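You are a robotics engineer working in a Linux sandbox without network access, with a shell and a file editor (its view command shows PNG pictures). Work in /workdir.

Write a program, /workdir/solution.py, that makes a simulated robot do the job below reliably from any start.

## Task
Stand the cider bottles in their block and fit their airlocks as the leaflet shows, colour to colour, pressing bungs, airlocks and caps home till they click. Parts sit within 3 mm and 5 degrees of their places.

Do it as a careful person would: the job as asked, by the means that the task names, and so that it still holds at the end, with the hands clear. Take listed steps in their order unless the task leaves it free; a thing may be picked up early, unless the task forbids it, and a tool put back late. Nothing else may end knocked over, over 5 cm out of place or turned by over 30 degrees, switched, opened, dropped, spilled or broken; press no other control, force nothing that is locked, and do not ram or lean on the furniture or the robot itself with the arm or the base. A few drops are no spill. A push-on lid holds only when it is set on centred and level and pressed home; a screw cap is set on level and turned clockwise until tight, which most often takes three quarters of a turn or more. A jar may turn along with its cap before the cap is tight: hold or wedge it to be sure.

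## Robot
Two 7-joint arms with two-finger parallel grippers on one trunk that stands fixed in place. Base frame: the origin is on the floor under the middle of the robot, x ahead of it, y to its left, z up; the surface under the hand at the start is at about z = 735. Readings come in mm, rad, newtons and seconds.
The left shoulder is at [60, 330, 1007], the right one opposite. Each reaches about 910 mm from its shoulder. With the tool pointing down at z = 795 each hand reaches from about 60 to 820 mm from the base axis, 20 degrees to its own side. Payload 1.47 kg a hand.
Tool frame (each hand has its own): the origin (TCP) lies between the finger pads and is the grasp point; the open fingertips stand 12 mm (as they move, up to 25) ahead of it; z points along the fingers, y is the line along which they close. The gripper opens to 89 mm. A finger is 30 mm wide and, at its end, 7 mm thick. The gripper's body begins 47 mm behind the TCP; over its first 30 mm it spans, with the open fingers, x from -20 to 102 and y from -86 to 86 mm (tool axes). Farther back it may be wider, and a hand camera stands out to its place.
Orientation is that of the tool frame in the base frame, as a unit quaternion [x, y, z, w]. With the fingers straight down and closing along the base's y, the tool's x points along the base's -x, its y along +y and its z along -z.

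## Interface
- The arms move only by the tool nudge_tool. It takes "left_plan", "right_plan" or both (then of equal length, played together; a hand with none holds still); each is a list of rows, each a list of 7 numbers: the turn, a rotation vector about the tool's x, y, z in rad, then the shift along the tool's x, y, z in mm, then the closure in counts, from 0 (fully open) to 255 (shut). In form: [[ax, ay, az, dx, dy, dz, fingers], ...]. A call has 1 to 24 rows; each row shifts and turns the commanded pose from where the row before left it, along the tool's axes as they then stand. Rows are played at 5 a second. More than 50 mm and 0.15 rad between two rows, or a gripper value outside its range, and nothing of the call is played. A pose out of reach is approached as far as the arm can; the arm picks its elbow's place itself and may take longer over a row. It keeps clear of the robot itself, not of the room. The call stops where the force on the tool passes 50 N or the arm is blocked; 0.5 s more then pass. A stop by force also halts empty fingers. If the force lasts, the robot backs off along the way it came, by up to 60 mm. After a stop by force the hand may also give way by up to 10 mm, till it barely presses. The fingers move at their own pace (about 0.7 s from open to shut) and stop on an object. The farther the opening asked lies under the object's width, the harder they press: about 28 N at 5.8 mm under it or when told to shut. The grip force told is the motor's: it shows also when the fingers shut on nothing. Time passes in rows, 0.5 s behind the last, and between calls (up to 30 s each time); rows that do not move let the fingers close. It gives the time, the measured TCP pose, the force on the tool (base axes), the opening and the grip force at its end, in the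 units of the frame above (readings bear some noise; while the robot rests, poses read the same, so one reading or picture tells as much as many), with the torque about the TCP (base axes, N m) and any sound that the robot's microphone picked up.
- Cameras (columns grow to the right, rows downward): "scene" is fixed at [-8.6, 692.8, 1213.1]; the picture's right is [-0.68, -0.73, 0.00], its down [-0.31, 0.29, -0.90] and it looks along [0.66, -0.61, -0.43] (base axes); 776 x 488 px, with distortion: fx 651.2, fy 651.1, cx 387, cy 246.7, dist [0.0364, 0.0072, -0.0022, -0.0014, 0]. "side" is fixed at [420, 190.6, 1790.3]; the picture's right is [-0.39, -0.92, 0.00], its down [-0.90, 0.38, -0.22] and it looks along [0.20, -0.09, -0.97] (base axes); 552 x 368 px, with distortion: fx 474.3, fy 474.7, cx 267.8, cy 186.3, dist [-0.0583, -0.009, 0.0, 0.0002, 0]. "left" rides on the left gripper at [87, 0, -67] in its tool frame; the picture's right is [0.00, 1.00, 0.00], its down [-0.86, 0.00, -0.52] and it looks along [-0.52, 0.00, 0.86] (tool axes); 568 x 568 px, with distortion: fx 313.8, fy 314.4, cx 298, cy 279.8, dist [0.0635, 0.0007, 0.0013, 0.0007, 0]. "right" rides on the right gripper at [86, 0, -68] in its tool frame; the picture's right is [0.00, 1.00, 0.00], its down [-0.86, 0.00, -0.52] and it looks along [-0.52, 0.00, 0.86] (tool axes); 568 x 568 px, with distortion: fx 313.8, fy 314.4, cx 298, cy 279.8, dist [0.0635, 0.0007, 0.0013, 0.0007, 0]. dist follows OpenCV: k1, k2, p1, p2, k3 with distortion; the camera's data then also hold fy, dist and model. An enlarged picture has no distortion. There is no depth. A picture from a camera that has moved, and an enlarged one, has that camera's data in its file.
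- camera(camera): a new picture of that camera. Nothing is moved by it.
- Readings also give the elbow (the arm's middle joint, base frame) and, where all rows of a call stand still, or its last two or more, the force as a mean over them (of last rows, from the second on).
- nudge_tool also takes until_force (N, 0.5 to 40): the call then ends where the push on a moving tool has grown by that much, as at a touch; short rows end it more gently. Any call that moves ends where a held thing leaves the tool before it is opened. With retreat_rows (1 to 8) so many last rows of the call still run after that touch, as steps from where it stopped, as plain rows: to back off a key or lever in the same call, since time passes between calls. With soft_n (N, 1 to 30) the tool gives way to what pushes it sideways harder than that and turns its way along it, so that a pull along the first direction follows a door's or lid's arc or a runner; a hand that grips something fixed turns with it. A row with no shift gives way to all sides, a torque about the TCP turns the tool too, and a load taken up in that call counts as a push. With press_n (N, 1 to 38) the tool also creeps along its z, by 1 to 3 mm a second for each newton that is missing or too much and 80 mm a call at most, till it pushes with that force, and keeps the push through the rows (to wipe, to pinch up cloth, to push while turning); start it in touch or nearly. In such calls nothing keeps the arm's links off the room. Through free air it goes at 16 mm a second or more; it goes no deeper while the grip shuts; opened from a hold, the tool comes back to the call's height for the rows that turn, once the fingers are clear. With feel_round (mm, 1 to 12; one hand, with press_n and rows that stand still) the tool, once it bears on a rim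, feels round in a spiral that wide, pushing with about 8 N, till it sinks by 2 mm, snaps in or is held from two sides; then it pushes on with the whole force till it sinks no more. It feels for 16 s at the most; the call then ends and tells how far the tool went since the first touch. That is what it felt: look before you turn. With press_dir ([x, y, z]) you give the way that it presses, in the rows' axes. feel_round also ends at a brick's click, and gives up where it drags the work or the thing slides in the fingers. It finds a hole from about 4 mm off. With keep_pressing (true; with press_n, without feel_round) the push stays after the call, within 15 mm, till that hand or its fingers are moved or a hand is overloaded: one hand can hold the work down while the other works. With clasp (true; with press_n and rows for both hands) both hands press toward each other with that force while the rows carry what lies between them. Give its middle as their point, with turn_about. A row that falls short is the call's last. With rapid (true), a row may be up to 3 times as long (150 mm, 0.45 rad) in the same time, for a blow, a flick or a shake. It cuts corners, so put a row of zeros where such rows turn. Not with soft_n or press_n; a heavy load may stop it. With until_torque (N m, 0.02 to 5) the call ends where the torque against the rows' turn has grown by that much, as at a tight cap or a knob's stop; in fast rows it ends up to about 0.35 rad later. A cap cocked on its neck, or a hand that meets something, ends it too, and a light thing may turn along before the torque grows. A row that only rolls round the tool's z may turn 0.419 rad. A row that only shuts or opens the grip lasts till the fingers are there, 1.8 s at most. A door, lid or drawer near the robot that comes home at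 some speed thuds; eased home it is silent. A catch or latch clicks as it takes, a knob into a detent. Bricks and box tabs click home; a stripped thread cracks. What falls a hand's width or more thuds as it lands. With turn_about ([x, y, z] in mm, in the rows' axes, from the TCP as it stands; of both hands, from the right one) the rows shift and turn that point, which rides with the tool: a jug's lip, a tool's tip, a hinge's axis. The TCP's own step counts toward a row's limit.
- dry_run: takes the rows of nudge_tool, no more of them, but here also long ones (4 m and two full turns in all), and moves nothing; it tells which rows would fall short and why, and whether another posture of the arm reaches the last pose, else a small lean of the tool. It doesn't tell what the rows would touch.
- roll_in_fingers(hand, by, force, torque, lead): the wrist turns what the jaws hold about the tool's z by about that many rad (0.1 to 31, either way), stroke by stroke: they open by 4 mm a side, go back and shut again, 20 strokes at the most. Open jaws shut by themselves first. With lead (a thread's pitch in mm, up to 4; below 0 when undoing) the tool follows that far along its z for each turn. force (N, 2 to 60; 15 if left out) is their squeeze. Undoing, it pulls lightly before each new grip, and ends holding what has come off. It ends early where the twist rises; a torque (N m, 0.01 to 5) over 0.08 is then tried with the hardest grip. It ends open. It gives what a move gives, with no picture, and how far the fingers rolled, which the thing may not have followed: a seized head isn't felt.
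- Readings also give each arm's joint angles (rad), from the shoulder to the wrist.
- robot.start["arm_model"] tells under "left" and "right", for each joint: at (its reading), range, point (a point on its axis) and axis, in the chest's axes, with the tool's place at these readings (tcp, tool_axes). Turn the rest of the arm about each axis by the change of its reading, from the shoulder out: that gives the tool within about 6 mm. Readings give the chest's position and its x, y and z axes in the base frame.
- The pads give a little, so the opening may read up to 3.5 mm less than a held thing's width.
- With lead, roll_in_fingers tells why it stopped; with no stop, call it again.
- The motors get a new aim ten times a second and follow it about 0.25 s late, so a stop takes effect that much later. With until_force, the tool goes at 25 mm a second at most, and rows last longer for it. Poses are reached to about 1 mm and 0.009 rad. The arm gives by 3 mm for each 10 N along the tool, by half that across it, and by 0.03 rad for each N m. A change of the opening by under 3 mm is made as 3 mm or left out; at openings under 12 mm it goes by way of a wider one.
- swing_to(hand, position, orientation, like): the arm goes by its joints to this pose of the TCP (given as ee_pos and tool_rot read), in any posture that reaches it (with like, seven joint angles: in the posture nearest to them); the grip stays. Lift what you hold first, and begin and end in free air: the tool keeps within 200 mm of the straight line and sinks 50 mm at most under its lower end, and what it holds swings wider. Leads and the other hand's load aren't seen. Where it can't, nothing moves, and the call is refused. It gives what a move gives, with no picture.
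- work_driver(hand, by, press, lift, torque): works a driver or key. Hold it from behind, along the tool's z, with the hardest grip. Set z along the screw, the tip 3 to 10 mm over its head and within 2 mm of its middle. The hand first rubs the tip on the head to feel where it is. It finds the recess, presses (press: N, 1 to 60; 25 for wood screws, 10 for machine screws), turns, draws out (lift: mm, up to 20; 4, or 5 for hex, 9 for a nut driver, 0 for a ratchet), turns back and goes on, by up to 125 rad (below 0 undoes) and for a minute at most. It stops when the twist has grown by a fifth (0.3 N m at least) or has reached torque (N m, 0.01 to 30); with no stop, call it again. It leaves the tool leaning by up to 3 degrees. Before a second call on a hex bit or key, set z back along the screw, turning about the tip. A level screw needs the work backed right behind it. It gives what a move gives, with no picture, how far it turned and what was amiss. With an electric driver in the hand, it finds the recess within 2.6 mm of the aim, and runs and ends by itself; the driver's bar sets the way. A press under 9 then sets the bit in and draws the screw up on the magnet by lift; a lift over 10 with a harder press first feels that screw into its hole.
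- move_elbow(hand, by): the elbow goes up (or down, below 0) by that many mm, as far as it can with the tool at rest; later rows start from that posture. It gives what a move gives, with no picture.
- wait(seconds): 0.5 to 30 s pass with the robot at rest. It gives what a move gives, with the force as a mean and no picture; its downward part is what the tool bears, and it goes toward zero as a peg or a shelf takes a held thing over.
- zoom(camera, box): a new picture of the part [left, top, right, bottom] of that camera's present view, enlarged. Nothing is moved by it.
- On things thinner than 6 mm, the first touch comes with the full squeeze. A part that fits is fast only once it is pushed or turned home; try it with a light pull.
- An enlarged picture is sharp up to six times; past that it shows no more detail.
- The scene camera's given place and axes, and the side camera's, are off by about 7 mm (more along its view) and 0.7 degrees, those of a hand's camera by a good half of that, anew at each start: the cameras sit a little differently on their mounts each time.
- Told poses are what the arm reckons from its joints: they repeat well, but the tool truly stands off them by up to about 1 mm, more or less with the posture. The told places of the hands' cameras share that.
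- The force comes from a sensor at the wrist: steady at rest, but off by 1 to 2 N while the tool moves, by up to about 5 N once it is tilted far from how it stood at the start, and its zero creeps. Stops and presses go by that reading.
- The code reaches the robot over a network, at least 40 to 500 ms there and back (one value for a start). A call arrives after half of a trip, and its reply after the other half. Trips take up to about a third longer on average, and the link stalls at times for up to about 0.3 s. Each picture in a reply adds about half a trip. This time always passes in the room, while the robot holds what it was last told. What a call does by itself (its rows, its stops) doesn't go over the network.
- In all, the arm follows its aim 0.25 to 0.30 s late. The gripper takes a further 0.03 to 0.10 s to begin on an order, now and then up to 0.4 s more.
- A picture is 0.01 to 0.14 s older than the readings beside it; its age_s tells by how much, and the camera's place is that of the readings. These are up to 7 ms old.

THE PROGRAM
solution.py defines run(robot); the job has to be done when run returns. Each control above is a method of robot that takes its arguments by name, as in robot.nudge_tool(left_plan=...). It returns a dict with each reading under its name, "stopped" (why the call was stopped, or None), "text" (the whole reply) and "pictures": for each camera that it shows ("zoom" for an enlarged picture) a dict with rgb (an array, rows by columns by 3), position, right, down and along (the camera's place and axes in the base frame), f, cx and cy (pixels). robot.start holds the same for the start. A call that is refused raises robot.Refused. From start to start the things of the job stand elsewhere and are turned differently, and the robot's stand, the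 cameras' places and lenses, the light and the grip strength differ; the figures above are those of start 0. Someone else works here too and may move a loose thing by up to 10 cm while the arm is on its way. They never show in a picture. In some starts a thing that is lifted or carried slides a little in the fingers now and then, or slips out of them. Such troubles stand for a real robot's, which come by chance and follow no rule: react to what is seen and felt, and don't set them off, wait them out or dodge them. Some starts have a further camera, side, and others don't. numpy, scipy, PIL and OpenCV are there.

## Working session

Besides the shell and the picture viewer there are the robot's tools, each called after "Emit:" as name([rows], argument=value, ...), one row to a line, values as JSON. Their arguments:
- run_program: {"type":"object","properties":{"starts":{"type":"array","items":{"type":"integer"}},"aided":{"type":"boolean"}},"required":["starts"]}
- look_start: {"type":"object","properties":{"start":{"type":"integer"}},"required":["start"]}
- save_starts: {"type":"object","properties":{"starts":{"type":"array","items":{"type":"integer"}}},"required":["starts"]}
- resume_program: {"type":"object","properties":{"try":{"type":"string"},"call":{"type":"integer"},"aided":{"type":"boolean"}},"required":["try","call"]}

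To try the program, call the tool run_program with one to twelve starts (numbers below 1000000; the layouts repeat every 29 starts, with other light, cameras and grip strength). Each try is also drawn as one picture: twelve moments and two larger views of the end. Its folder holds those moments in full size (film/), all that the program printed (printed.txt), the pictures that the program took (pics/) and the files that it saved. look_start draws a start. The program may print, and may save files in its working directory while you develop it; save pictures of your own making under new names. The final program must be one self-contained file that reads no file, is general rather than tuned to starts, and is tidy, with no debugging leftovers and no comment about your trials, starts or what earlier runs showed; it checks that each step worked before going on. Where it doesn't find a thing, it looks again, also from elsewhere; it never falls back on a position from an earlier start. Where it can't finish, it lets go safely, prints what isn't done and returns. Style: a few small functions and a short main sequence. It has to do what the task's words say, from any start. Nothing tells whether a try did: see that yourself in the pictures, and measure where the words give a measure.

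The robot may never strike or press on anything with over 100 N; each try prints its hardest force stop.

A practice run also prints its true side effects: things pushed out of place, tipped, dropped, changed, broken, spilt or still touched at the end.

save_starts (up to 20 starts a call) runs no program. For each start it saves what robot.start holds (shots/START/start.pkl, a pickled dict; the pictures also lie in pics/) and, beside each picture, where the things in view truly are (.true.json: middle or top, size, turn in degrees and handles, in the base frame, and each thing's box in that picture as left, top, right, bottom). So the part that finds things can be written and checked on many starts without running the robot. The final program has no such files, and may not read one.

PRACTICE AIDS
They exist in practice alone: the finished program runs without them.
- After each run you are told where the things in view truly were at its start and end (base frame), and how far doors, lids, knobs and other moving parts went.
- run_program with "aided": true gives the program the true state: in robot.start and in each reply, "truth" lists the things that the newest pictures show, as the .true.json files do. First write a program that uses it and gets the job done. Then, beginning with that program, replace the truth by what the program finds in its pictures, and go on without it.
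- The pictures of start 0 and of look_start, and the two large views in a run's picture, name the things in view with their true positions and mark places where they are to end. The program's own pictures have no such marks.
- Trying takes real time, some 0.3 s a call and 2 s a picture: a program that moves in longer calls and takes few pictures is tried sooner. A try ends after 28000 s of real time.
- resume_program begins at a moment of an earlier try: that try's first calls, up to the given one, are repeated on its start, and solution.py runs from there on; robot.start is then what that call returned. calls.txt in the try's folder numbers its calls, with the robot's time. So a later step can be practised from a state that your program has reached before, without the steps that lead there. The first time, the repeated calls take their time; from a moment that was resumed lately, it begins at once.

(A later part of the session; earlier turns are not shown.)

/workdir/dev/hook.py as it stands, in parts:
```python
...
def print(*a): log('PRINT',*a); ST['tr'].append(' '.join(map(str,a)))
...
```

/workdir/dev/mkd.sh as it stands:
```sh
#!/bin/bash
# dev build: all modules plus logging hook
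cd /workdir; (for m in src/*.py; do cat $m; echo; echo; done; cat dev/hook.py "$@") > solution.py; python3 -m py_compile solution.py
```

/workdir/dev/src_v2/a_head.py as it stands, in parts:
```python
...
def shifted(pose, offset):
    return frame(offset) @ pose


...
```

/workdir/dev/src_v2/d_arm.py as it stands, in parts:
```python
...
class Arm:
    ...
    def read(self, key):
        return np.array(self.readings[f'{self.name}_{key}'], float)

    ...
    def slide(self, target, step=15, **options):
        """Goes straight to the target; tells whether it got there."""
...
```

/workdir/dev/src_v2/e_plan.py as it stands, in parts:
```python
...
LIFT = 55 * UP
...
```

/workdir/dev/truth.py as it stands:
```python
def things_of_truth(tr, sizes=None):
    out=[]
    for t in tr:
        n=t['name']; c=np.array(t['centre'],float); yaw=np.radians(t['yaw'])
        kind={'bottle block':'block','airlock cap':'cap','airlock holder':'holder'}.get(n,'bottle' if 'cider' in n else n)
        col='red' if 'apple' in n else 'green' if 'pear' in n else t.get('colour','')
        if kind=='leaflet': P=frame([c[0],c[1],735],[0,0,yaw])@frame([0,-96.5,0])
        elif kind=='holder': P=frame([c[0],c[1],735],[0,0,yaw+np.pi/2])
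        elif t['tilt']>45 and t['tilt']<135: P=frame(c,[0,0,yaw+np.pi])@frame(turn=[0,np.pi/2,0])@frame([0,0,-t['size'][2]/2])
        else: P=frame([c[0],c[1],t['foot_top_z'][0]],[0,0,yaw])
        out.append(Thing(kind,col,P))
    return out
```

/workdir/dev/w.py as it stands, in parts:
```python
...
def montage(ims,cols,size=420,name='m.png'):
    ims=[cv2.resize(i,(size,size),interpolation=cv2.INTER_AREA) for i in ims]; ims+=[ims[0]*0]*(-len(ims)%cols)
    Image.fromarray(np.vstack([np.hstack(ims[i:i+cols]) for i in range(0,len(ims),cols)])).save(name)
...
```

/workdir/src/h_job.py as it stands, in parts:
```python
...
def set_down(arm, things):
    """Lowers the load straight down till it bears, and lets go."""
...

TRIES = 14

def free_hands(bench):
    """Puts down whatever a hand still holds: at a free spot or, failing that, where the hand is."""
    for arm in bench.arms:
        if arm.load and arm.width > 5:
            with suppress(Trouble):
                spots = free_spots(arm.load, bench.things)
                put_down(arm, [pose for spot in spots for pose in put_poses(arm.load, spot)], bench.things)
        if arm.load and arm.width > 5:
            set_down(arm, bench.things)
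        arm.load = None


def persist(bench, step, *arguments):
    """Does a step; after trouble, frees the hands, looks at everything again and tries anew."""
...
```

```bash
cd /workdir; cp dev/final_v3.py solution.py; for d in 035_start1043 035_start1041 030_start1028 035_start1048; do echo $d; awk '{c=substr($4,1,1); if($4=="camera") c="C"; if (NF>4) c="["$5" "$6" "$7"]"; printf "%s%s", (NR%50==1?"\n"NR" ":""), c}' runs/$d/calls.txt; echo; done
```

```text
035_start1043

1 sssssnznzCsCssCsCsssnznzCsCssCsCnsznnznnzssssCsCss
51 CsCsssCsCssCsCsssCsCsCsCssCsCsCsCnsznnznnzszsnznnn
101 nnnznsznnznnzssszsssnznnnnnnzssssznsssznnznnnnnnnn
151 nnnnzznnnnnnssssssznsznnznnnnzznnnnnnszsssznsssznn
201 znnnnnnnnnnnnnzznnnnnnssssssznssssznnznnnnzznnnnnn
251 sszssnssznnznnzszsnznnnnnnnznnnnnznsssznnznnzssszs
301 nznnnnnnnznnnnnznssssznnznnzsssszsnznnnnnnnnnnznsz
351 nnznnzsssszsnznnnnnnnnnnznssssznnznnzsssszsnznnnnn
401 nzsnssznnznnzsssszsnznnnnnnznsssznnznnzssszsnznnnn
451 nnnnnnnznssssznnznnzssszsnznnnnnnnnnnnzsss
035_start1041

1 sssssnznzCsCssCsCsssnznzCsCssCsCsssCsCsCsCssCsCsCs
51 Csnssznnznnzssszsnznnnnnnzssnssznnznnzssssszsnznnn
101 nnnzssssznsssssznnznnnnnnnnnnnnzznnnnnnsssznsssszn
151 nznnnnnnzznnnnnnssszsssznsssznnznnnnnnnnnnnnzznnnn
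201 nnsssszssnssznnznnzssszsnznnnnnnnnnnnznssznnznnzss
251 sszsnznnnnnnnnnnnznssszssnCsCssCsCsssnCsCssCsCssns
301 sznnznnzsssszsssnznnnnnnnnnnznssssznnznnzsssszsnzn
351 nnnnnnnnnznsznnznnzsssssszsnznnnnnnznsssssznnznnzs
401 sCsCssCsCsssCsCssCsCssnssznnznnzsszsssnznnnnnnznss
451 ssznnznnzsssszsnznnnnnnnnnnnznssssznnznnzsssssszsn
501 znnnnnnnnnnzsss
030_start1028

1 ssssnznzCsCssCsCsssnznzCsCssCsCssnssznnznnzssszsss
51 nznnnnnnznsssznnznnzssszsnznnnnnnzsznssznnznnnnnnn
101 nnnnnzznnnnnnsssznssznnznnnnnnnzznnnnnnssszsssznss
151 znnznnnzznnnnnnssznsznnznnzsszsnznnnnnnnznnnnnznss
201 sznnznnzsszsnznnnnnnnznnnnnznssssznnznnzsssszsnznn
251 nnnnnnnnznssznnznssnCsCssCsCsssCsCssCsCnssznnznnzs
301 ssszsnznnnnnnnnnnznssssznnznnzsssszsnznnnnnnznssss
351 znnznnzssszsnznnnnnnzssnssznnznnzsssCsCssCsCsssnCs
401 CssCsCssnsznnznnzsszsnznnnnzszsnznnnnnnnnnnnznssss
451 znnznnzssszsnznnnnzssszsnznnnnnnnnnnzss
035_start1048

1 sssssnznzCsCssCsCsssnznzCsCssCsCssnssznnznnzszsnzn
51 nnnnnzsnssznnznnzssssszsnznnnnnnzsssssznssssssznnz
101 nnnnnnnnnnnnnnzznnnnnnsssznssssznnznnnzznnnnnnsssz
151 sznssssssznnznnnnnzznnnnnnsssssznsznnznnzssszsnznn
201 nnnnnznnnnnznsssznnznnzsssszsnznnnnnnnznnnnnznsssz
251 nnznnzsssszsnznnnnnnnnnnzssnssznnznnzssnnnzssnznnn
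301 nnnnnnnzssssnssznnznnzsssszsnznnnnnnznssssznnznnzs
351 szsnznnnnnnzssnssznnznnzssszsnznnnnzszsnznnnnnnnnn
401 nnnznssssznnnssnCsCssCsCsssnCsCssCsCnssznssssznnzn
451 nnnnnsssCsCssCsCsssnCsCssCsCsssCsCsCsCssCsCsCsCsns
501 ssznssssznnznnzsnnnssnznnnnnnnssszzsssnCsCssCsCsss
551 CsCssCsCsssCsCsCsCssCsCsCsCsnsssznsssssznnznnzssss
601 snznnnnnnnssszzssnCsCssCsCsssCsCssCsCsssCsCsCsCssC
651 sCsCsCsnssznssssssznnznnzssssnznnnnnnnszzssnCsCssC
701 sCsssCsCssCsCsssCsCsCsCssCsCsCsCsnsssznsssssznnznn
751 zsssssnznnnnnnnsssznnznnzszsssnznnnnzssszsssnznnnn
801 nnnnnnnzssss
```

```bash
cd /workdir; sed -n 30,92p runs/035_start1043/calls.txt | awk '{printf "%s:%s:%s ",$1,$2,substr($4,1,2)}'; echo; sed -n 392,406p runs/035_start1041/calls.txt | awk '{printf "%s:%s:%s ",$1,$2,substr($4,1,2)}'; echo; sed -n 378,390p runs/030_start1028/calls.txt | awk '{printf "%s:%s:%s ",$1,$2,substr($4,1,2)}'; grep -h "stopped on its way" -B3 runs/0*/log.txt | cut -c1-260 | tail -30
```

```text
30:34.3:ca 31:36.4:sw 32:36.4:ca 33:66.5:nu 34:68.8:sw 35:68.8:zo 36:69.8:nu 37:72.8:nu 38:72.8:zo 39:74.0:nu 40:75.4:nu 41:75.5:zo 42:77.5:sw 43:78.2:sw 44:80.5:sw 45:82.5:sw 46:82.6:ca 47:84.7:sw 48:84.8:ca 49:86.7:sw 50:88.3:sw 51:88.3:ca 52:90.4:sw 53:90.5:ca 54:92.5:sw 55:94.1:sw 56:96.1:sw 57:96.2:ca 58:98.3:sw 59:98.3:ca 60:100.1:sw 61:101.7:sw 62:101.7:ca 63:103.8:sw 64:103.9:ca 65:122.0:sw 66:123.7:sw 67:125.6:sw 68:125.7:ca 69:128.2:sw 70:128.2:ca 71:131.4:sw 72:131.5:ca 73:133.8:sw 74:133.8:ca 75:136.9:sw 76:138.8:sw 77:138.8:ca 78:140.5:sw 79:140.6:ca 80:142.9:sw 81:143.0:ca 82:144.6:sw 83:144.6:ca 84:175.9:nu 85:177.7:sw 86:177.7:zo 87:178.7:nu 88:181.7:nu 89:181.8:zo 90:182.9:nu 91:184.3:nu 92:184.4:zo 
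392:735.0:sw 393:735.4:zo 394:736.8:nu 395:740.1:nu 396:740.5:zo 397:742.1:nu 398:744.6:nu 399:745.1:zo 400:747.5:sw 401:750.0:sw 402:750.4:ca 403:753.6:sw 404:754.0:ca 405:756.2:sw 406:758.1:sw 
378:663.6:nu 379:667.0:nu 380:667.2:zo 381:669.3:nu 382:670.9:nu 383:671.2:zo 384:673.1:sw 385:676.0:sw 386:678.2:sw 387:678.5:ca 388:680.9:sw 389:681.1:ca 390:683.3:sw --
[335]    loc green cap d [-0.5 -0.5 -0.4] r [ 0. -0. -0.] sh0.91 n1 w52.4 err[ 0.6 -0.3 -0.3] tilt0/0
[338]    grip green cap d [ 0.8 -0.2 -0.1] r [ 0.1  0.4 -0.1] sh0.90 n5 w42.8 err[ 0.6  0.4 -0.9] tilt0/0
[341]     r {} F [0.1 0.2 0.3] w 0.0 z 997.3 thud stopped (right hand): the held thing left the tool; the commanded pose is now the measured
[341] PRINT Trouble: the right arm was stopped on its way.
--
[407]    loc green cap d [0.6 0.6 0.2] r [-0. -0. -0.] sh0.73 n1 w52.3 err[ 0.1  2.7 -0.1] tilt0/0
[410]    grip green cap d [ 0.8 -0.6 -0.8] r [0.1 1.4 0.2] sh0.80 n5 w42.7 err[ 0.2  2.1 -0.5] tilt1/0
[412]     l {} F [ 0.2  0.5 -0.6] w 0.0 z 973.3 thud stopped (left hand): the held thing left the tool; the commanded pose is now the measured 
[412] PRINT Trouble: the left arm was stopped on its way.
--
[372]    loc green cap d [0.5 0.3 0.7] r [-0.  0.  0.] sh0.82 n1 w52.9 err[ 0.9  1.8 -0.1] tilt0/0
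[375]    grip green cap d [ 0.3  0.2 -1.1] r [-0.  0.  0.] sh0.83 n5 w42.1 err[ 0.   0.6 -0.1] tilt0/0
[377]     l {} F [ 0.6  0.4 -0.9] w 0.0 z 928.5  stopped (left hand): the held thing left the tool; the commanded pose is now the measured 
[377] PRINT Trouble: the left arm was stopped on its way.
--
[156]    loc red airlock d [-0.1 -0.6  0.2] r [-0.  0.  0.] sh0.61 n1 w44.9 err[ 1.6  0.6 -0.4] tilt90/90
[159]    grip red airlock d [-0.6 -1.2  1. ] r [ 0.  -0.9  0.5] sh0.59 n5 w34.3 err[ 1.6  1.2 -1. ] tilt89/90
[160]     l {} F [-0.3  0.3 -0.7] w 0.0 z 874.8  stopped (left hand): the held thing left the tool; the commanded pose is now the measured 
[160] PRINT Trouble: the left arm was stopped on its way.
--
[501]    loc red cap d [0.8 0.3 0.3] r [-0. -0. -0.] sh0.81 n1 w52.1 err[0.3 0.7 0.5] tilt180/180
[504]    grip red cap d [ 0.2 -0.4  0.3] r [0.1 0.4 0. ] sh0.85 n5 w42.4 err[-0.1  0.5  0.3] tilt180/180
[506]     l {} F [ 0.3  0.  -0.9] w 0.0 z 940.2 thud stopped (left hand): the held thing left the tool; the commanded pose is now the measured 
[506] the left arm was stopped on its way
--
[469]    loc green cap d [-0.3 -0.5 -0.2] r [0. 0. 0.] sh0.84 n1 w52.5 err[ 0.  -0.6  1.4] tilt180/180
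[472]    grip green cap d [-0.  -0.5  0.5] r [0.1 0.5 0.2] sh0.89 n5 w42.3 err[ 0.8 -0.   0.4] tilt179/180
[476]     r {} F [-0.8 -0.2  0.6] w 0.0 z 943.4 thud stopped (right hand): the held thing left the tool; the commanded pose is now the measured
[476] the right arm was stopped on its way
```

View /workdir/runs/035_start1043/film.png

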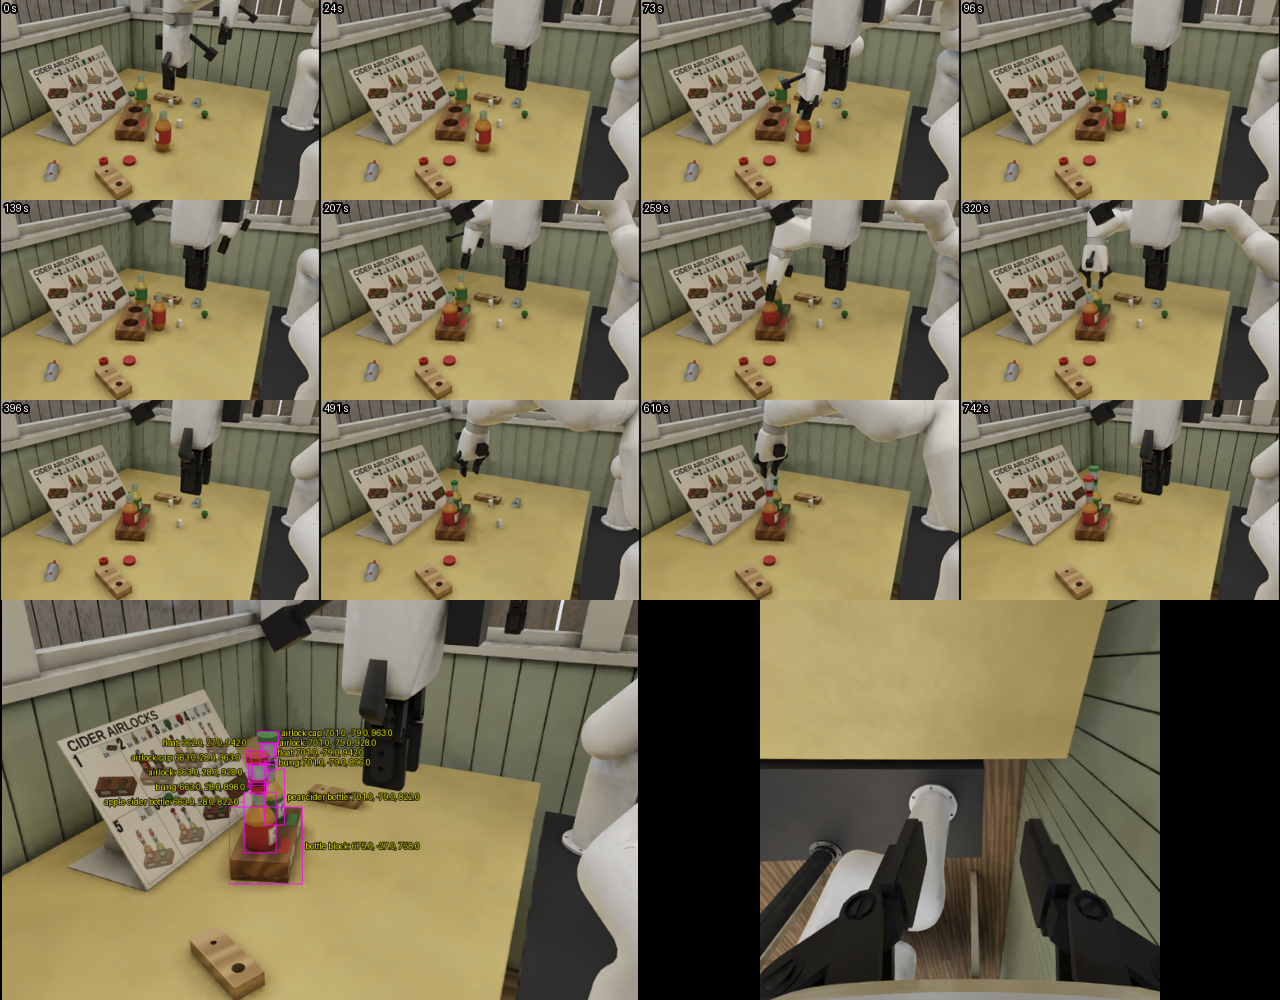

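```bash
cd /workdir; cat > solution.py <<'E'
def run(robot):
    r=robot.start
    print(r.get('stopped'),'|',r.get('heard'),[(h,r[h+'_ee_pos'],r[h+'_gripper_width'],r[h+'_force']) for h in('left','right')])
E
python3 - <<'E'
exec(open('/workdir/dev/w.py').read())
fs=sorted(glob.glob('runs/035_start1048/pics/*_zoom.png'),key=lambda f:int(os.path.basename(f)[:3]))
i=len([1 for l in open('runs/035_start1048/calls.txt').readlines()[:404] if 'zoom' in l])
sel=fs[i:i+24]; print([os.path.basename(f)[:3] for f in sel])
montage([np.array(Image.open(f))[...,:3] for f in sel],8,220)
E
```

```text
['456', '487', '493', '497', '553', '559', '562', '565', '574', '586', '587', '636', '644', '647', '650', '657', '668', '669', '717', '725', '728', '731', '737', '746']
```

Emit:
resume_program(try="035_start1043", call=42)

```text
start 1043: the program ran to its end; ended at 78 s after 0 calls; force stops 0; side effects: none; picture: runs/039_start1043/film.png
truly, at the start (base frame, mm): bottle block middle [675.0, -27.0, 758.0], turned -71.0 degrees; apple cider bottle middle [506.0, 71.0, 810.0], turned 127.0 degrees; float middle [502.0, -92.0, 752.0], turned -172.0 degrees; pear cider bottle middle [741.0, -212.0, 810.0], turned 113.0 degrees; float middle [605.0, -252.0, 752.0], turned -53.0 degrees; bung middle [629.0, 256.0, 759.0], turned -4.0 degrees; airlock middle [764.0, 337.0, 753.0], turned -57.0 degrees; airlock cap middle [575.0, 191.0, 741.0], turned -150.0 degrees; bung middle [429.0, -215.0, 750.0], turned 31.0 degrees; airlock middle [496.0, -325.0, 753.0], turned -94.0 degrees; airlock cap middle [840.0, -291.0, 741.0], turned -115.0 degrees; airlock holder middle [568.0, 300.0, 748.0], turned -116.0 degrees; airlock holder middle [644.0, -310.0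, 748.0], turned -90.0 degrees
truly, at the end (base frame, mm): bottle block middle [675.0, -27.0, 758.0], turned -71.0 degrees; apple cider bottle middle [576.0, -48.0, 810.0], turned 103.0 degrees; float middle [502.0, -92.0, 752.0], turned -172.0 degrees; pear cider bottle middle [741.0, -212.0, 810.0], turned 113.0 degrees; float middle [605.0, -252.0, 752.0], turned -53.0 degrees; bung middle [629.0, 256.0, 759.0], turned -4.0 degrees; airlock middle [764.0, 337.0, 753.0], turned -57.0 degrees; airlock cap middle [575.0, 191.0, 741.0], turned -150.0 degrees; bung middle [429.0, -215.0, 750.0], turned 31.0 degrees; airlock middle [496.0, -325.0, 753.0], turned -94.0 degrees; airlock cap middle [840.0, -291.0, 741.0], turned -115.0 degrees; airlock holder middle [644.0, -310.0, 748.0], turned -90.0 degrees; leaflet middle [898.0, -13.0, 868.0], turned -90.0 degrees; airlock holder middle [568.0, 300.0, 748.0], turned -116.0 degrees
stopped (right hand): the held thing left the tool; the commanded pose is now the measured one | None [('left', [300.3, 429.9, 1170.2], 0.0, [0.7, 0.1, -0.2]), ('right', [560.1, -32.1, 917.4], 0.0, [0.0, -0.1, -0.3])]
```

Emit:
resume_program(try="035_start1043", call=43)

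```text
start 1043: the program ran to its end; ended at 80 s after 0 calls; force stops 0; side effects: none; picture: runs/040_start1043/film.png
truly, at the start (base frame, mm): bottle block middle [675.0, -27.0, 758.0], turned -71.0 degrees; apple cider bottle middle [506.0, 71.0, 810.0], turned 127.0 degrees; float middle [502.0, -92.0, 752.0], turned -172.0 degrees; pear cider bottle middle [741.0, -212.0, 810.0], turned 113.0 degrees; float middle [605.0, -252.0, 752.0], turned -53.0 degrees; bung middle [629.0, 256.0, 759.0], turned -4.0 degrees; airlock middle [764.0, 337.0, 753.0], turned -57.0 degrees; airlock cap middle [575.0, 191.0, 741.0], turned -150.0 degrees; bung middle [429.0, -215.0, 750.0], turned 31.0 degrees; airlock middle [496.0, -325.0, 753.0], turned -94.0 degrees; airlock cap middle [840.0, -291.0, 741.0], turned -115.0 degrees; airlock holder middle [568.0, 300.0, 748.0], turned -116.0 degrees; airlock holder middle [644.0, -310.0, 748.0], turned -90.0 degrees
truly, at the end (base frame, mm): bottle block middle [677.0, -28.0, 758.0], turned -70.0 degrees; apple cider bottle middle [457.0, -181.0, 764.0], turned 20.0 degrees; float middle [372.0, -140.0, 752.0], turned -176.0 degrees; pear cider bottle middle [741.0, -212.0, 810.0], turned 113.0 degrees; float middle [605.0, -252.0, 752.0], turned -53.0 degrees; bung middle [629.0, 256.0, 759.0], turned -4.0 degrees; airlock middle [764.0, 337.0, 753.0], turned -57.0 degrees; airlock cap middle [575.0, 191.0, 741.0], turned -150.0 degrees; bung middle [400.0, -223.0, 749.0], turned 103.0 degrees; airlock middle [496.0, -325.0, 753.0], turned -94.0 degrees; airlock cap middle [840.0, -291.0, 741.0], turned -115.0 degrees
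None | None [('left', [300.1, 430.0, 1170.1], 0.0, [0.5, -0.1, -0.1]), ('right', [299.9, -430.2, 1170.3], 0.0, [0.1, 0.1, 0.0])]
```

View /workdir/m.png

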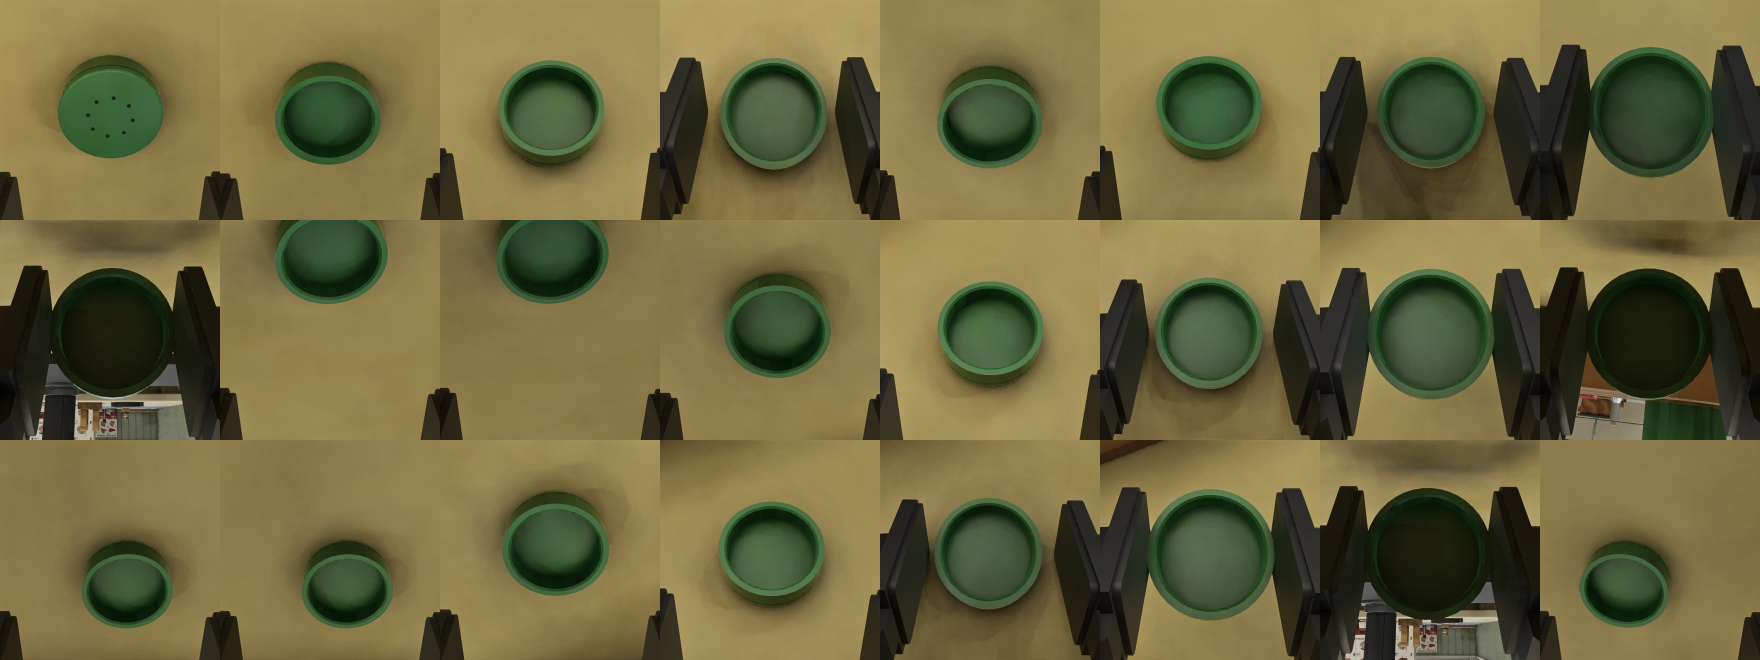

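```bash
cd /workdir; cat src/c_world.py | sed -n 1,175p; ls runs/040_start1043/film; cat runs/040_start1043/calls.txt | tail -3; sed -n 404,416p runs/035_start1048/calls.txt | awk '{printf "%s:%s:%s ",$1,$2,substr($4,1,2)}'
```

```text
# ---------------------------------------------------------------- finding things

# The tilts at which a thing can rest.
RESTS = {'holder': (0,), 'bottle': (0, 90), 'airlock': (90, 0, 180), 'cap': (0, 90), 'bung': (0, 68, 90, 180),
         'float': (0, 90)}
# Up to this x the floor may show before the table's edge.
WOODEN_FLOOR = 320


def painted(view, thing):
    """The materials that the thing would show in a window of the view, and that window."""
    pieces = list(view.silhouettes(thing.shape, thing.pose))
    pixels = np.vstack([outline for _, outline, _ in pieces])
    low, high = np.clip([pixels.min(0) - 6, pixels.max(0) + 7], 0, view.size).astype(int)
    canvas = np.zeros((high - low)[::-1], np.uint8)
    if canvas.size:
        for material, outline, _ in reversed(pieces):
            fill(canvas, outline - low, LABELS[material])
    return canvas, (slice(low[1], high[1]), slice(low[0], high[0]))


def agreement(thing, views):
    """From -1 to 1: how well the views' materials fill the thing's picture and end at its border."""
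    gains, areas = 0.0, 1e-6
    for view in views:
        if (thing.middle - view.eye) @ view.pose[:3, 2] < 60:
            continue
        canvas, window = painted(view, thing)
        if canvas.any():
            labels = view.labels[window]
            telling = (canvas > 0) & (canvas != ANY) & (labels < DARK)
            grown = cv2.dilate(np.where(canvas == ANY, 0, canvas), np.ones((9, 9), np.uint8))
            spill = (cv2.dilate(canvas, np.ones((3, 3), np.uint8)) == 0) & (grown > 0) & (labels == grown)
            miss = np.where(labels == TABLE_TOP, 1, 0.5)[telling & (labels != canvas)].sum()
            weight = view.scale(thing.middle) ** 2
            gains += weight * (np.sum(telling & (labels == canvas)) - miss - np.sum(spill))
            areas += weight * (0.7 * np.sum(telling) + 0.3 * np.sum((canvas > 0) & (canvas != ANY)))
    return gains / areas * min(areas / 250, 1)


def is_shown(thing, views):
    """Whether all of the thing lies within one of the views."""
    return any(view.holds(view.project(apply(thing.pose, thing.points)), 8).all() for view in views)


def explain(thing, views):
    """Marks the thing's pixels as accounted for."""
    for view in views:
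        if thing.kind == 'leaflet':
            view.hide(thing.shape, thing.pose, 2)
            continue
        canvas, window = painted(view, thing)
        if canvas.any() and (thing.middle - view.eye) @ view.pose[:3, 2] > 60:
            labels = view.labels[window]
            for material, _ in thing.shape:
                index = LABELS[material]
                near = cv2.dilate((canvas == index).astype(np.uint8), np.ones((5, 5), np.uint8)) > 0
                labels[near & ((labels == index) | (thing.kind not in BOXES) & (labels != TABLE_TOP))
                       & (labels != HIDDEN)] = ANY


def patches(view, material):
    """Rays to the middles of a material's patches."""
    mask = cv2.morphologyEx((view.labels == LABELS[material]).astype(np.uint8), cv2.MORPH_OPEN,
                            np.ones((3, 3), np.uint8))
    _, _, stats, middles = cv2.connectedComponentsWithStats(mask)
    areas = stats[1:, cv2.CC_STAT_AREA]
    return view.ray(middles[1:][(areas > 24) & (areas < 20000)])


def clues(views, material):
    """Points over the table where a material's patches meet, the best attested first."""
    rays = [(view.eye, ray) for view in views for ray in patches(view, material) if ray[2] < -0.2]
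    points = [eye + ray * (TABLE + 16 - eye[2]) / ray[2] for eye, ray in rays]
    for (eye, ray), (other_eye, other_ray) in itertools.combinations(rays, 2):
        if ray @ other_ray < 0.985 and eye is not other_eye:
            lengths = np.linalg.lstsq(np.column_stack([ray, -other_ray]), other_eye - eye, rcond=None)[0]
            ends = np.array([eye + lengths[0] * ray, other_eye + lengths[1] * other_ray])
            if norm(ends[0] - ends[1]) < 8:
                points.append(ends.mean(0))
    low, high = (WOODEN_FLOOR if material == 'wood' else 240, -560, TABLE), (1000, 760, 830)
    points = np.array([point for point in points if np.all((point > low) & (point < high))])
    found = []
    while len(points) and len(found) < 24:
        close = norm(points[:, None] - points, axis=2) < 9
        group = close[np.argmax(close.sum(1))]
        found.append(points[group].mean(0))
        points = points[~group]
    return found


def support_height(point, things):
    """The top of whatever lies under the point."""
    boxes = [thing for thing in things if thing.kind in ('block', 'holder')]
    return max([TABLE] + [TABLE + thing.height for thing in boxes
                          if thing.distance(np.append(point[:2], TABLE + 10)) < 0])


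def lowered(thing, pose, height):
    return shifted(pose, (height - apply(pose, thing.points)[:, 2].min()) * UP)


def guesses(thing, views, known):
    """Poses in which the thing would rest at a patch of its material."""
    material = thing.colour or thing.shape[0][0]
    mark = np.vstack([points for made_of, points in thing.shape if made_of == material])
    mark = np.array([0, 0, 26 if thing.kind == 'airlock' else mark[:, 2].mean()])
    for clue in clues(views, material):
        for tilt in RESTS[thing.kind]:
            turns = circle(24)[:12] if thing.kind == 'holder' else circle(12 if tilt % 180 else 1)
            for turn in turns:
                pose = frame(clue, (0, 0, turn)) @ frame(turn=(0, np.radians(tilt), 0)) @ frame(-mark)
                rested = lowered(thing, pose, TABLE)
                yield rested if pose[2, 3] < rested[2, 3] + 12 else lowered(thing, pose, support_height(clue, known))


def block_guesses(views):
    for red, green in itertools.product(clues(views, 'red'), clues(views, 'green')):
        if abs(norm(green - red) - 112) < 12 and abs(red[2] + green[2] - 2 * TABLE - 92) < 24:
            yield frame((*(red + green)[:2] / 2, TABLE), (0, 0, heading(green - red))) @ frame((0, 40.5, 0))


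def table_play(thing, rise=0):
    """How far a resting thing may be shifted and turned from where it is thought to be."""
    turn = 0.06 if thing.kind in BOXES else 0 if abs(thing.pose[2, 2]) > 0.99 else 0.2
    tilt = turn if thing.kind == 'bung' else 0
    return 5, 5, rise + 10 * tilt, tilt, tilt, turn


def settled(thing, views):
    """The thing's pose fitted to the views: as it rests, or freely where that matches clearly better."""
    views = [view for view in views if view.holds(view.project(thing.middle))]
    if not views:
        return thing.pose
    pose, share = refine(thing, views, table_play(thing))
    if thing.kind not in BOXES + CUPS:
        loose, loose_share = refine(thing.at(pose), views, (3, 3, 4, 0.1, 0.1, 0.1), (6, 3, 1.5))
        heights, rest_heights = apply(loose, thing.points)[:, 2], apply(pose, thing.points)[:, 2]
        if np.abs(heights - rest_heights).max() > 3.5 and heights.min() > TABLE - 2 and loose_share > share + 0.06:
            return loose
    return pose


def find(kind, colour, views, known):
    """The thing of this kind that the views show best, apart from the known ones, or None."""
    wanted = Thing(kind, colour)
    poses = block_guesses(views) if kind == 'block' else guesses(wanted, views, known)
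    rated = [(agreement(thing, views), thing) for thing in map(wanted.at, poses)
             if all(other.distance(thing.middle) > 0 for other in known)]
    fitted = [thing.at(settled(thing, views))
              for merit, thing in sorted(rated, key=first, reverse=True)[:4] if merit > 0]
    merit, best = max(((agreement(thing, views), thing) for thing in fitted), key=first, default=(0, None))
    return best if merit > 0.3 else None


def find_leaflet(views):
    """The leaflet, by the front edge of the large patch of table that it hides in every view."""
    grid = np.dstack([*np.meshgrid(np.arange(680, 1080, 4.0), np.arange(-520, 760, 4.0)), np.full((320, 100), TABLE)])
    labels = np.array([view.labels_at(view.project(grid)) for view in views])
    hidden = (labels != TABLE_TOP).all(0) & (labels == PALE).any(0)
    hidden = cv2.morphologyEx(hidden.astype(np.uint8), cv2.MORPH_CLOSE, np.ones((3, 3), np.uint8))
    hidden = cv2.morphologyEx(hidden, cv2.MORPH_OPEN, np.ones((3, 3), np.uint8))
    outlines = cv2.findContours(hidden, cv2.RETR_EXTERNAL, cv2.CHAIN_APPROX_SIMPLE)[0]
    if not outlines:
        return None
    hull = cv2.approxPolyDP(cv2.convexHull(max(outlines, key=cv2.contourArea)), 2.5, True)[:, 0]
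    corners = grid[hull[:, 1], hull[:, 0]]
    sides = np.roll(corners, -1, 0) - corners
    front = np.argmin(sides[:, 1])
    if sides[front, 1] > -200:
        return None
    return Thing('leaflet', '', frame(corners[front] + sides[front] / 2, (0, 0, heading(sides[front]))))
00_75s.png
01_75s.png
02_75s.png
03_75s.png
04_75s.png
05_75s.png
06_80s.png
07_80s.png
08_80s.png
09_80s.png
10_80s.png
11_80s.png
41 75.5 s zoom
42 77.5 s swing_to
43 79.7 s swing_to
404:645.5:zo 405:647.0:nu 406:648.3:sw 407:650.8:sw 408:652.5:sw 409:654.2:sw 410:654.4:zo 411:655.5:nu 412:658.8:nu 413:660.3:nu 414:662.8:sw 415:664.9:sw 416:666.0:nu 
```

Emit:
resume_program(try="035_start1048", call=411)

```text
start 1048: the program ran to its end; ended at 652 s after 0 calls; force stops 0; side effects: none; picture: runs/041_start1048/film.png
truly, at the start (base frame, mm): bottle block middle [468.0, 83.0, 758.0], turned 175.0 degrees; apple cider bottle middle [768.0, 372.0, 810.0], turned 34.0 degrees; float middle [768.0, 3.0, 752.0], turned 23.0 degrees; pear cider bottle middle [775.0, -173.0, 810.0], turned -106.0 degrees; float middle [698.0, 53.0, 752.0], turned 88.0 degrees; bung middle [443.0, 244.0, 750.0], turned 80.0 degrees; airlock middle [603.0, 254.0, 753.0], turned -116.0 degrees; airlock cap middle [686.0, -37.0, 741.0], turned 10.0 degrees; bung middle [514.0, -117.0, 750.0], turned 113.0 degrees; airlock middle [691.0, -354.0, 753.0], turned 52.0 degrees; airlock cap middle [411.0, -222.0, 741.0], turned -23.0 degrees; airlock holder middle [644.0, -260.0, 748.0], turned -90.0 degrees; airlock holder middle [644.0, 340.0, 748.0], turned -90.0 degrees
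truly, at the end (base frame, mm): bottle block middle [469.0, 83.0, 758.0], turned 175.0 degrees; apple cider bottle middle [525.0, 72.0, 822.0], turned 174.0 degrees; float middle [411.0, 81.0, 942.0], turned 11.0 degrees; pear cider bottle middle [412.0, 82.0, 822.0], turned 175.0 degrees; float middle [525.0, 73.0, 942.0], turned 163.0 degrees; bung middle [525.0, 72.0, 896.0], turned -44.0 degrees; airlock middle [525.0, 72.0, 928.0], turned 47.0 degrees; airlock cap middle [525.0, 72.0, 963.0], turned 84.0 degrees; bung middle [412.0, 82.0, 896.0], turned -70.0 degrees; airlock middle [412.0, 82.0, 928.0], turned -119.0 degrees; airlock cap middle [411.0, -222.0, 741.0], turned -23.0 degrees; airlock holder middle [644.0, -260.0, 748.0], turned -90.0 degrees
None | None [('left', [300.1, 430.0, 1170.2], 32.0, [0.7, 0.2, -0.5]), ('right', [410.5, -221.3, 821.5], 52.0, [-0.5, -0.6, -0.1])]
```

Emit:
resume_program(try="035_start1048", call=412)

```text
start 1048: the program ran to its end; ended at 656 s after 0 calls; force stops 0; side effects: cider pear cap is still touched; picture: runs/042_start1048/film.png
truly, at the start (base frame, mm): bottle block middle [468.0, 83.0, 758.0], turned 175.0 degrees; apple cider bottle middle [768.0, 372.0, 810.0], turned 34.0 degrees; float middle [768.0, 3.0, 752.0], turned 23.0 degrees; pear cider bottle middle [775.0, -173.0, 810.0], turned -106.0 degrees; float middle [698.0, 53.0, 752.0], turned 88.0 degrees; bung middle [443.0, 244.0, 750.0], turned 80.0 degrees; airlock middle [603.0, 254.0, 753.0], turned -116.0 degrees; airlock cap middle [686.0, -37.0, 741.0], turned 10.0 degrees; bung middle [514.0, -117.0, 750.0], turned 113.0 degrees; airlock middle [691.0, -354.0, 753.0], turned 52.0 degrees; airlock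 cap middle [411.0, -222.0, 741.0], turned -23.0 degrees; airlock holder middle [644.0, -260.0, 748.0], turned -90.0 degrees; airlock holder middle [644.0, 340.0, 748.0], turned -90.0 degrees
truly, at the end (base frame, mm): bottle block middle [469.0, 83.0, 758.0], turned 175.0 degrees; apple cider bottle middle [525.0, 72.0, 822.0], turned 174.0 degrees; float middle [411.0, 81.0, 942.0], turned 11.0 degrees; pear cider bottle middle [412.0, 82.0, 822.0], turned 175.0 degrees; float middle [525.0, 73.0, 942.0], turned 163.0 degrees; bung middle [525.0, 72.0, 896.0], turned -44.0 degrees; airlock middle [525.0, 72.0, 928.0], turned 47.0 degrees; airlock cap middle [525.0, 72.0, 963.0], turned 84.0 degrees; bung middle [412.0, 82.0, 896.0], turned -70.0 degrees; airlock middle [412.0, 82.0, 928.0], turned -119.0 degrees; airlock cap middle [359.0, -234.0, 741.0], turned -29.0 degrees; airlock holder middle [644.0, -260.0, 748.0], turned -90.0 degrees
stopped in row 5 (right hand): the force on the tool changed by as much as was asked; the commanded pose now lies on the row's line, as far along as the tool got | None [('left', [300.1, 430.0, 1170.3], 32.0, [0.3, 0.1, -0.5]), ('right', [411.2, -221.5, 770.3], 52.0, [-0.7, -0.5, 0.4])]
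```

```bash
cd /workdir; dev/mkd.sh; python3 - <<'E'
exec(open('/workdir/dev/w.py').read())
ims=[np.array(Image.open(f))[...,:3] for f in ('runs/039_start1043/film/11_78s.png' if os.path.exists('runs/039_start1043/film/11_78s.png') else sorted(glob.glob('runs/039_start1043/film/*'))[-1],'runs/040_start1043/film/11_80s.png')]
Image.fromarray(np.hstack(ims)).save('m.png')
E
```

```text
(no output)
```

View /workdir/m.png

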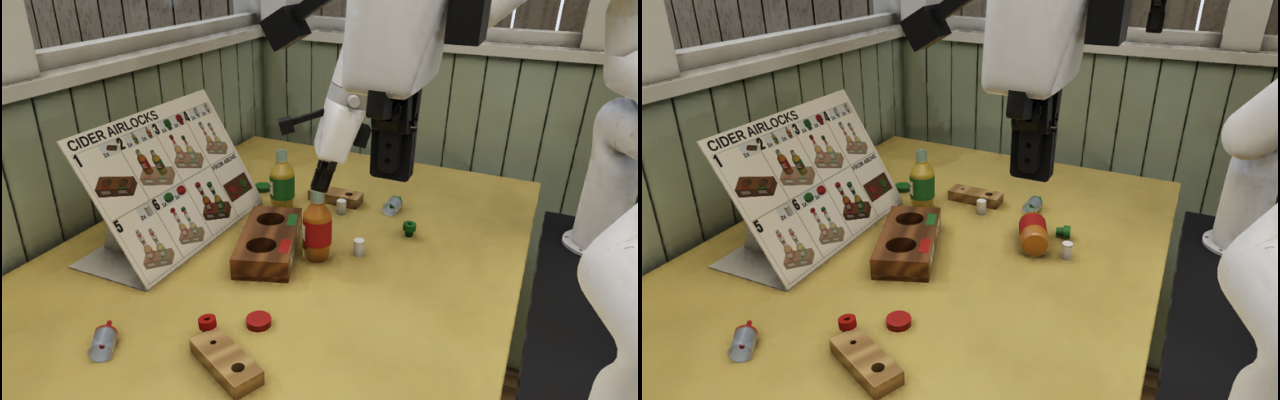

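```bash
cd /workdir; python3 - <<'E'
s=open('src/h_job.py').read()
s=s.replace('''    """Puts down whatever a hand still holds: at a free spot or, failing that, where the hand is."""
''','''    """Puts down whatever a hand still holds: at a free spot or, failing that, where the hand is.

    A hand that has lost its load rises straight up, since the load may stand right beside it.
    """
''')
s=s.replace('''            set_down(arm, bench.things)
        arm.load = None
''','''            set_down(arm, bench.things)
        elif arm.load:
            arm.slide(shifted(arm.aim, 2 * LIFT))
        arm.load = None
''')
s=s.replace("TRIES = 14","TRIES = 20")
open('src/h_job.py','w').write(s)
E
cat > dev/xb.py <<'E'
_fit_both=fit_both
def fit_both(kind,bench):
    if kind=='bottle': _fit_both(kind,bench)
def face_front(colour,bench): bench.faced.append(bench.fitted['bottle',colour])
def finish(bench): pass
E
dev/mkd.sh dev/xb.py
```

```text
(no output)
```

Emit:
resume_program(try="040_start1043", call=43, aided=true)

```text
start 1043: the program ran to its end; ended at 211 s after 80 calls; force stops 0; side effects: none; picture: runs/043_start1043/film.png
truly, at the start (base frame, mm): bottle block middle [675.0, -27.0, 758.0], turned -71.0 degrees; apple cider bottle middle [506.0, 71.0, 810.0], turned 127.0 degrees; float middle [502.0, -92.0, 752.0], turned -172.0 degrees; pear cider bottle middle [741.0, -212.0, 810.0], turned 113.0 degrees; float middle [605.0, -252.0, 752.0], turned -53.0 degrees; bung middle [629.0, 256.0, 759.0], turned -4.0 degrees; airlock middle [764.0, 337.0, 753.0], turned -57.0 degrees; airlock cap middle [575.0, 191.0, 741.0], turned -150.0 degrees; bung middle [429.0, -215.0, 750.0], turned 31.0 degrees; airlock middle [496.0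, -325.0, 753.0], turned -94.0 degrees; airlock cap middle [840.0, -291.0, 741.0], turned -115.0 degrees; airlock holder middle [568.0, 300.0, 748.0], turned -116.0 degrees; airlock holder middle [644.0, -310.0, 748.0], turned -90.0 degrees
truly, at the end (base frame, mm): bottle block middle [675.0, -27.0, 758.0], turned -71.0 degrees; apple cider bottle middle [661.0, 28.0, 822.0], turned 118.0 degrees; float middle [502.0, -92.0, 752.0], turned -172.0 degrees; pear cider bottle middle [699.0, -78.0, 822.0], turned 122.0 degrees; float middle [605.0, -252.0, 752.0], turned -53.0 degrees; bung middle [629.0, 256.0, 759.0], turned -4.0 degrees; airlock middle [764.0, 337.0, 753.0], turned -57.0 degrees; airlock cap middle [575.0, 191.0, 741.0], turned -150.0 degrees; bung middle [429.0, -215.0, 750.0], turned 31.0 degrees; airlock middle [496.0, -325.0, 753.0], turned -94.0 degrees; airlock cap middle [840.0, -291.0, 741.0], turned -115.0 degrees; leaflet middle [898.0, -13.0, 868.0], turned -90.0 degrees; airlock holder middle [644.0, -310.0, 748.0], turned -90.0 degrees
calls 78
```

Emit:
resume_program(try="035_start1043", call=43)

```text
start 1043: the program ran to its end; ended at 206 s after 80 calls; force stops 0; side effects: none; picture: runs/044_start1043/film.png
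truly, at the start (base frame, mm): bottle block middle [675.0, -27.0, 758.0], turned -71.0 degrees; apple cider bottle middle [506.0, 71.0, 810.0], turned 127.0 degrees; float middle [502.0, -92.0, 752.0], turned -172.0 degrees; pear cider bottle middle [741.0, -212.0, 810.0], turned 113.0 degrees; float middle [605.0, -252.0, 752.0], turned -53.0 degrees; bung middle [629.0, 256.0, 759.0], turned -4.0 degrees; airlock middle [764.0, 337.0, 753.0], turned -57.0 degrees; airlock cap middle [575.0, 191.0, 741.0], turned -150.0 degrees; bung middle [429.0, -215.0, 750.0], turned 31.0 degrees; airlock middle [496.0, -325.0, 753.0], turned -94.0 degrees; airlock cap middle [840.0, -291.0, 741.0], turned -115.0 degrees; airlock holder middle [568.0, 300.0, 748.0], turned -116.0 degrees; airlock holder middle [644.0, -310.0, 748.0], turned -90.0 degrees
truly, at the end (base frame, mm): bottle block middle [675.0, -27.0, 758.0], turned -71.0 degrees; apple cider bottle middle [661.0, 28.0, 822.0], turned 118.0 degrees; float middle [502.0, -92.0, 752.0], turned -172.0 degrees; pear cider bottle middle [699.0, -77.0, 822.0], turned 128.0 degrees; float middle [605.0, -252.0, 752.0], turned -53.0 degrees; bung middle [629.0, 256.0, 759.0], turned -4.0 degrees; airlock middle [764.0, 337.0, 753.0], turned -57.0 degrees; airlock cap middle [575.0, 191.0, 741.0], turned -150.0 degrees; bung middle [429.0, -215.0, 750.0], turned 31.0 degrees; airlock middle [496.0, -325.0, 753.0], turned -94.0 degrees; airlock cap middle [840.0, -291.0, 741.0], turned -115.0 degrees; leaflet middle [898.0, -13.0, 868.0], turned -90.0 degrees; airlock holder middle [644.0, -310.0, 748.0], turned -90.0 degrees
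calls 78
```

```bash
cd /workdir; grep -v "^\S*     \|cal " runs/044_*/log.txt | cut -c1-420 | head -50
```

```text
[29] survey 8 True block [676. -28. 758.]; leaflet [808. -12. 868.]; red bottle [578. -48. 810.]; green bottle [ 743. -211.  810.]; holder [ 646. -309.  748.]; holder [568. 299. 748.]; red airlock [763. 335. 752.]; green airlock [ 498. -325.  752.]; red cap [575. 190. 742.]; green cap [ 844. -291.  742.]; red bung [629. 254. 759.]; green bung [ 431. -216.  750.]; float [503. -92. 753.]; float [ 607. -252.  753.]
[29] == pick red bottle [578.  -48.  810.1] left cost 0.5 phi -15 
[34]    loc red bottle d [-2.4 -0.5  0.3] r [0. 0. 0.] sh0.57 n1 w36.6 
[37]    loc red bottle d [ 0.3  0.3 -0.4] r [0. 0. 0.] sh0.53 n1 w36.6 
[40]    grip red bottle d [ 1.1 -0.1 -0.8] r [-0.4 -0.1 -0.1] sh0.55 n5 w27.4 
[44]    loc block d [-2.1 -0.5  0.3] r [ 0.   0.  -0.9] sh0.74 n1 w27.4 
[47]    grip red bottle d [ 0.3  0.2 -0. ] r [0.  0.1 0. ] sh0.53 n5 w27.4 
[48]    lined red bottle F [ 0.5  0.2 -5.1]
[49]    inserted False red bottle rel seat [0.4 0.5 0.5] w 27.4 t 176
[49]    let_go red bottle at [660.9  26.9 747.8] tilt 0.2
[54]    loc red bottle d [0.2 1.1 0.4] r [0. 0. 0.] sh0.55 n1 w37.4 
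[54] == pick green bottle [ 743.5 -211.1  810.1] right cost 0.6 phi -15 
[58]    loc green bottle d [-1.9  0.7  0.4] r [ 0. -0.  0.] sh0.49 n1 w36.6 
[61]    loc green bottle d [-0.2 -0.   0.1] r [ 0. -0.  0.] sh0.52 n1 w36.6 
[64]    grip green bottle d [ 0.3 -0.3  0.3] r [-0.   0.2 -0.1] sh0.46 n5 w27.4 
[68]    loc block d [ 1.3  2.5 -0.2] r [0.  0.  0.2] sh0.69 n1 w27.4 
[71]    grip green bottle d [ 0.   0.1 -0. ] r [ 0.   0.1 -0. ] sh0.52 n5 w27.4 
[72]    lined green bottle F [-0.5  0.2 -5. ]
[73]    inserted False green bottle rel seat [0.  1.  0.1] w 27.4 t 254
[73]    let_go green bottle at [699.3 -75.7 747.2] tilt 0.2
[78]    loc green bottle d [-0.3  0.8  0.4] r [0. 0. 0.] sh0.51 n1 w36.6 
[78] cpu 36 wall 264
```

```bash
cd /workdir; cat dev/mkf.sh; bash dev/mkf.sh; cp solution.py dev/final_v4.py; diff dev/final_v3.py dev/final_v4.py; wc solution.py; python3 -c "import ast;ast.parse(open('solution.py').read())"
```

```text
#!/bin/bash
# final build
cd /workdir; python3 - <<'P'
import glob
open('solution.py','w').write('\n\n\n'.join(open(m).read().strip('\n') for m in sorted(glob.glob('src/*.py')))+'\n')
P
python3 -m py_compile solution.py
1687c1687
< TRIES = 14
---
> TRIES = 20
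1691c1691,1694
<     """Puts down whatever a hand still holds: at a free spot or, failing that, where the hand is."""
---
>     """Puts down whatever a hand still holds: at a free spot or, failing that, where the hand is.
> 
>     A hand that has lost its load rises straight up, since the load may stand right beside it.
>     """
1698a1702,1703
>         elif arm.load:
>             arm.slide(shifted(arm.aim, 2 * LIFT))
 1754 10065 81855 solution.py
```

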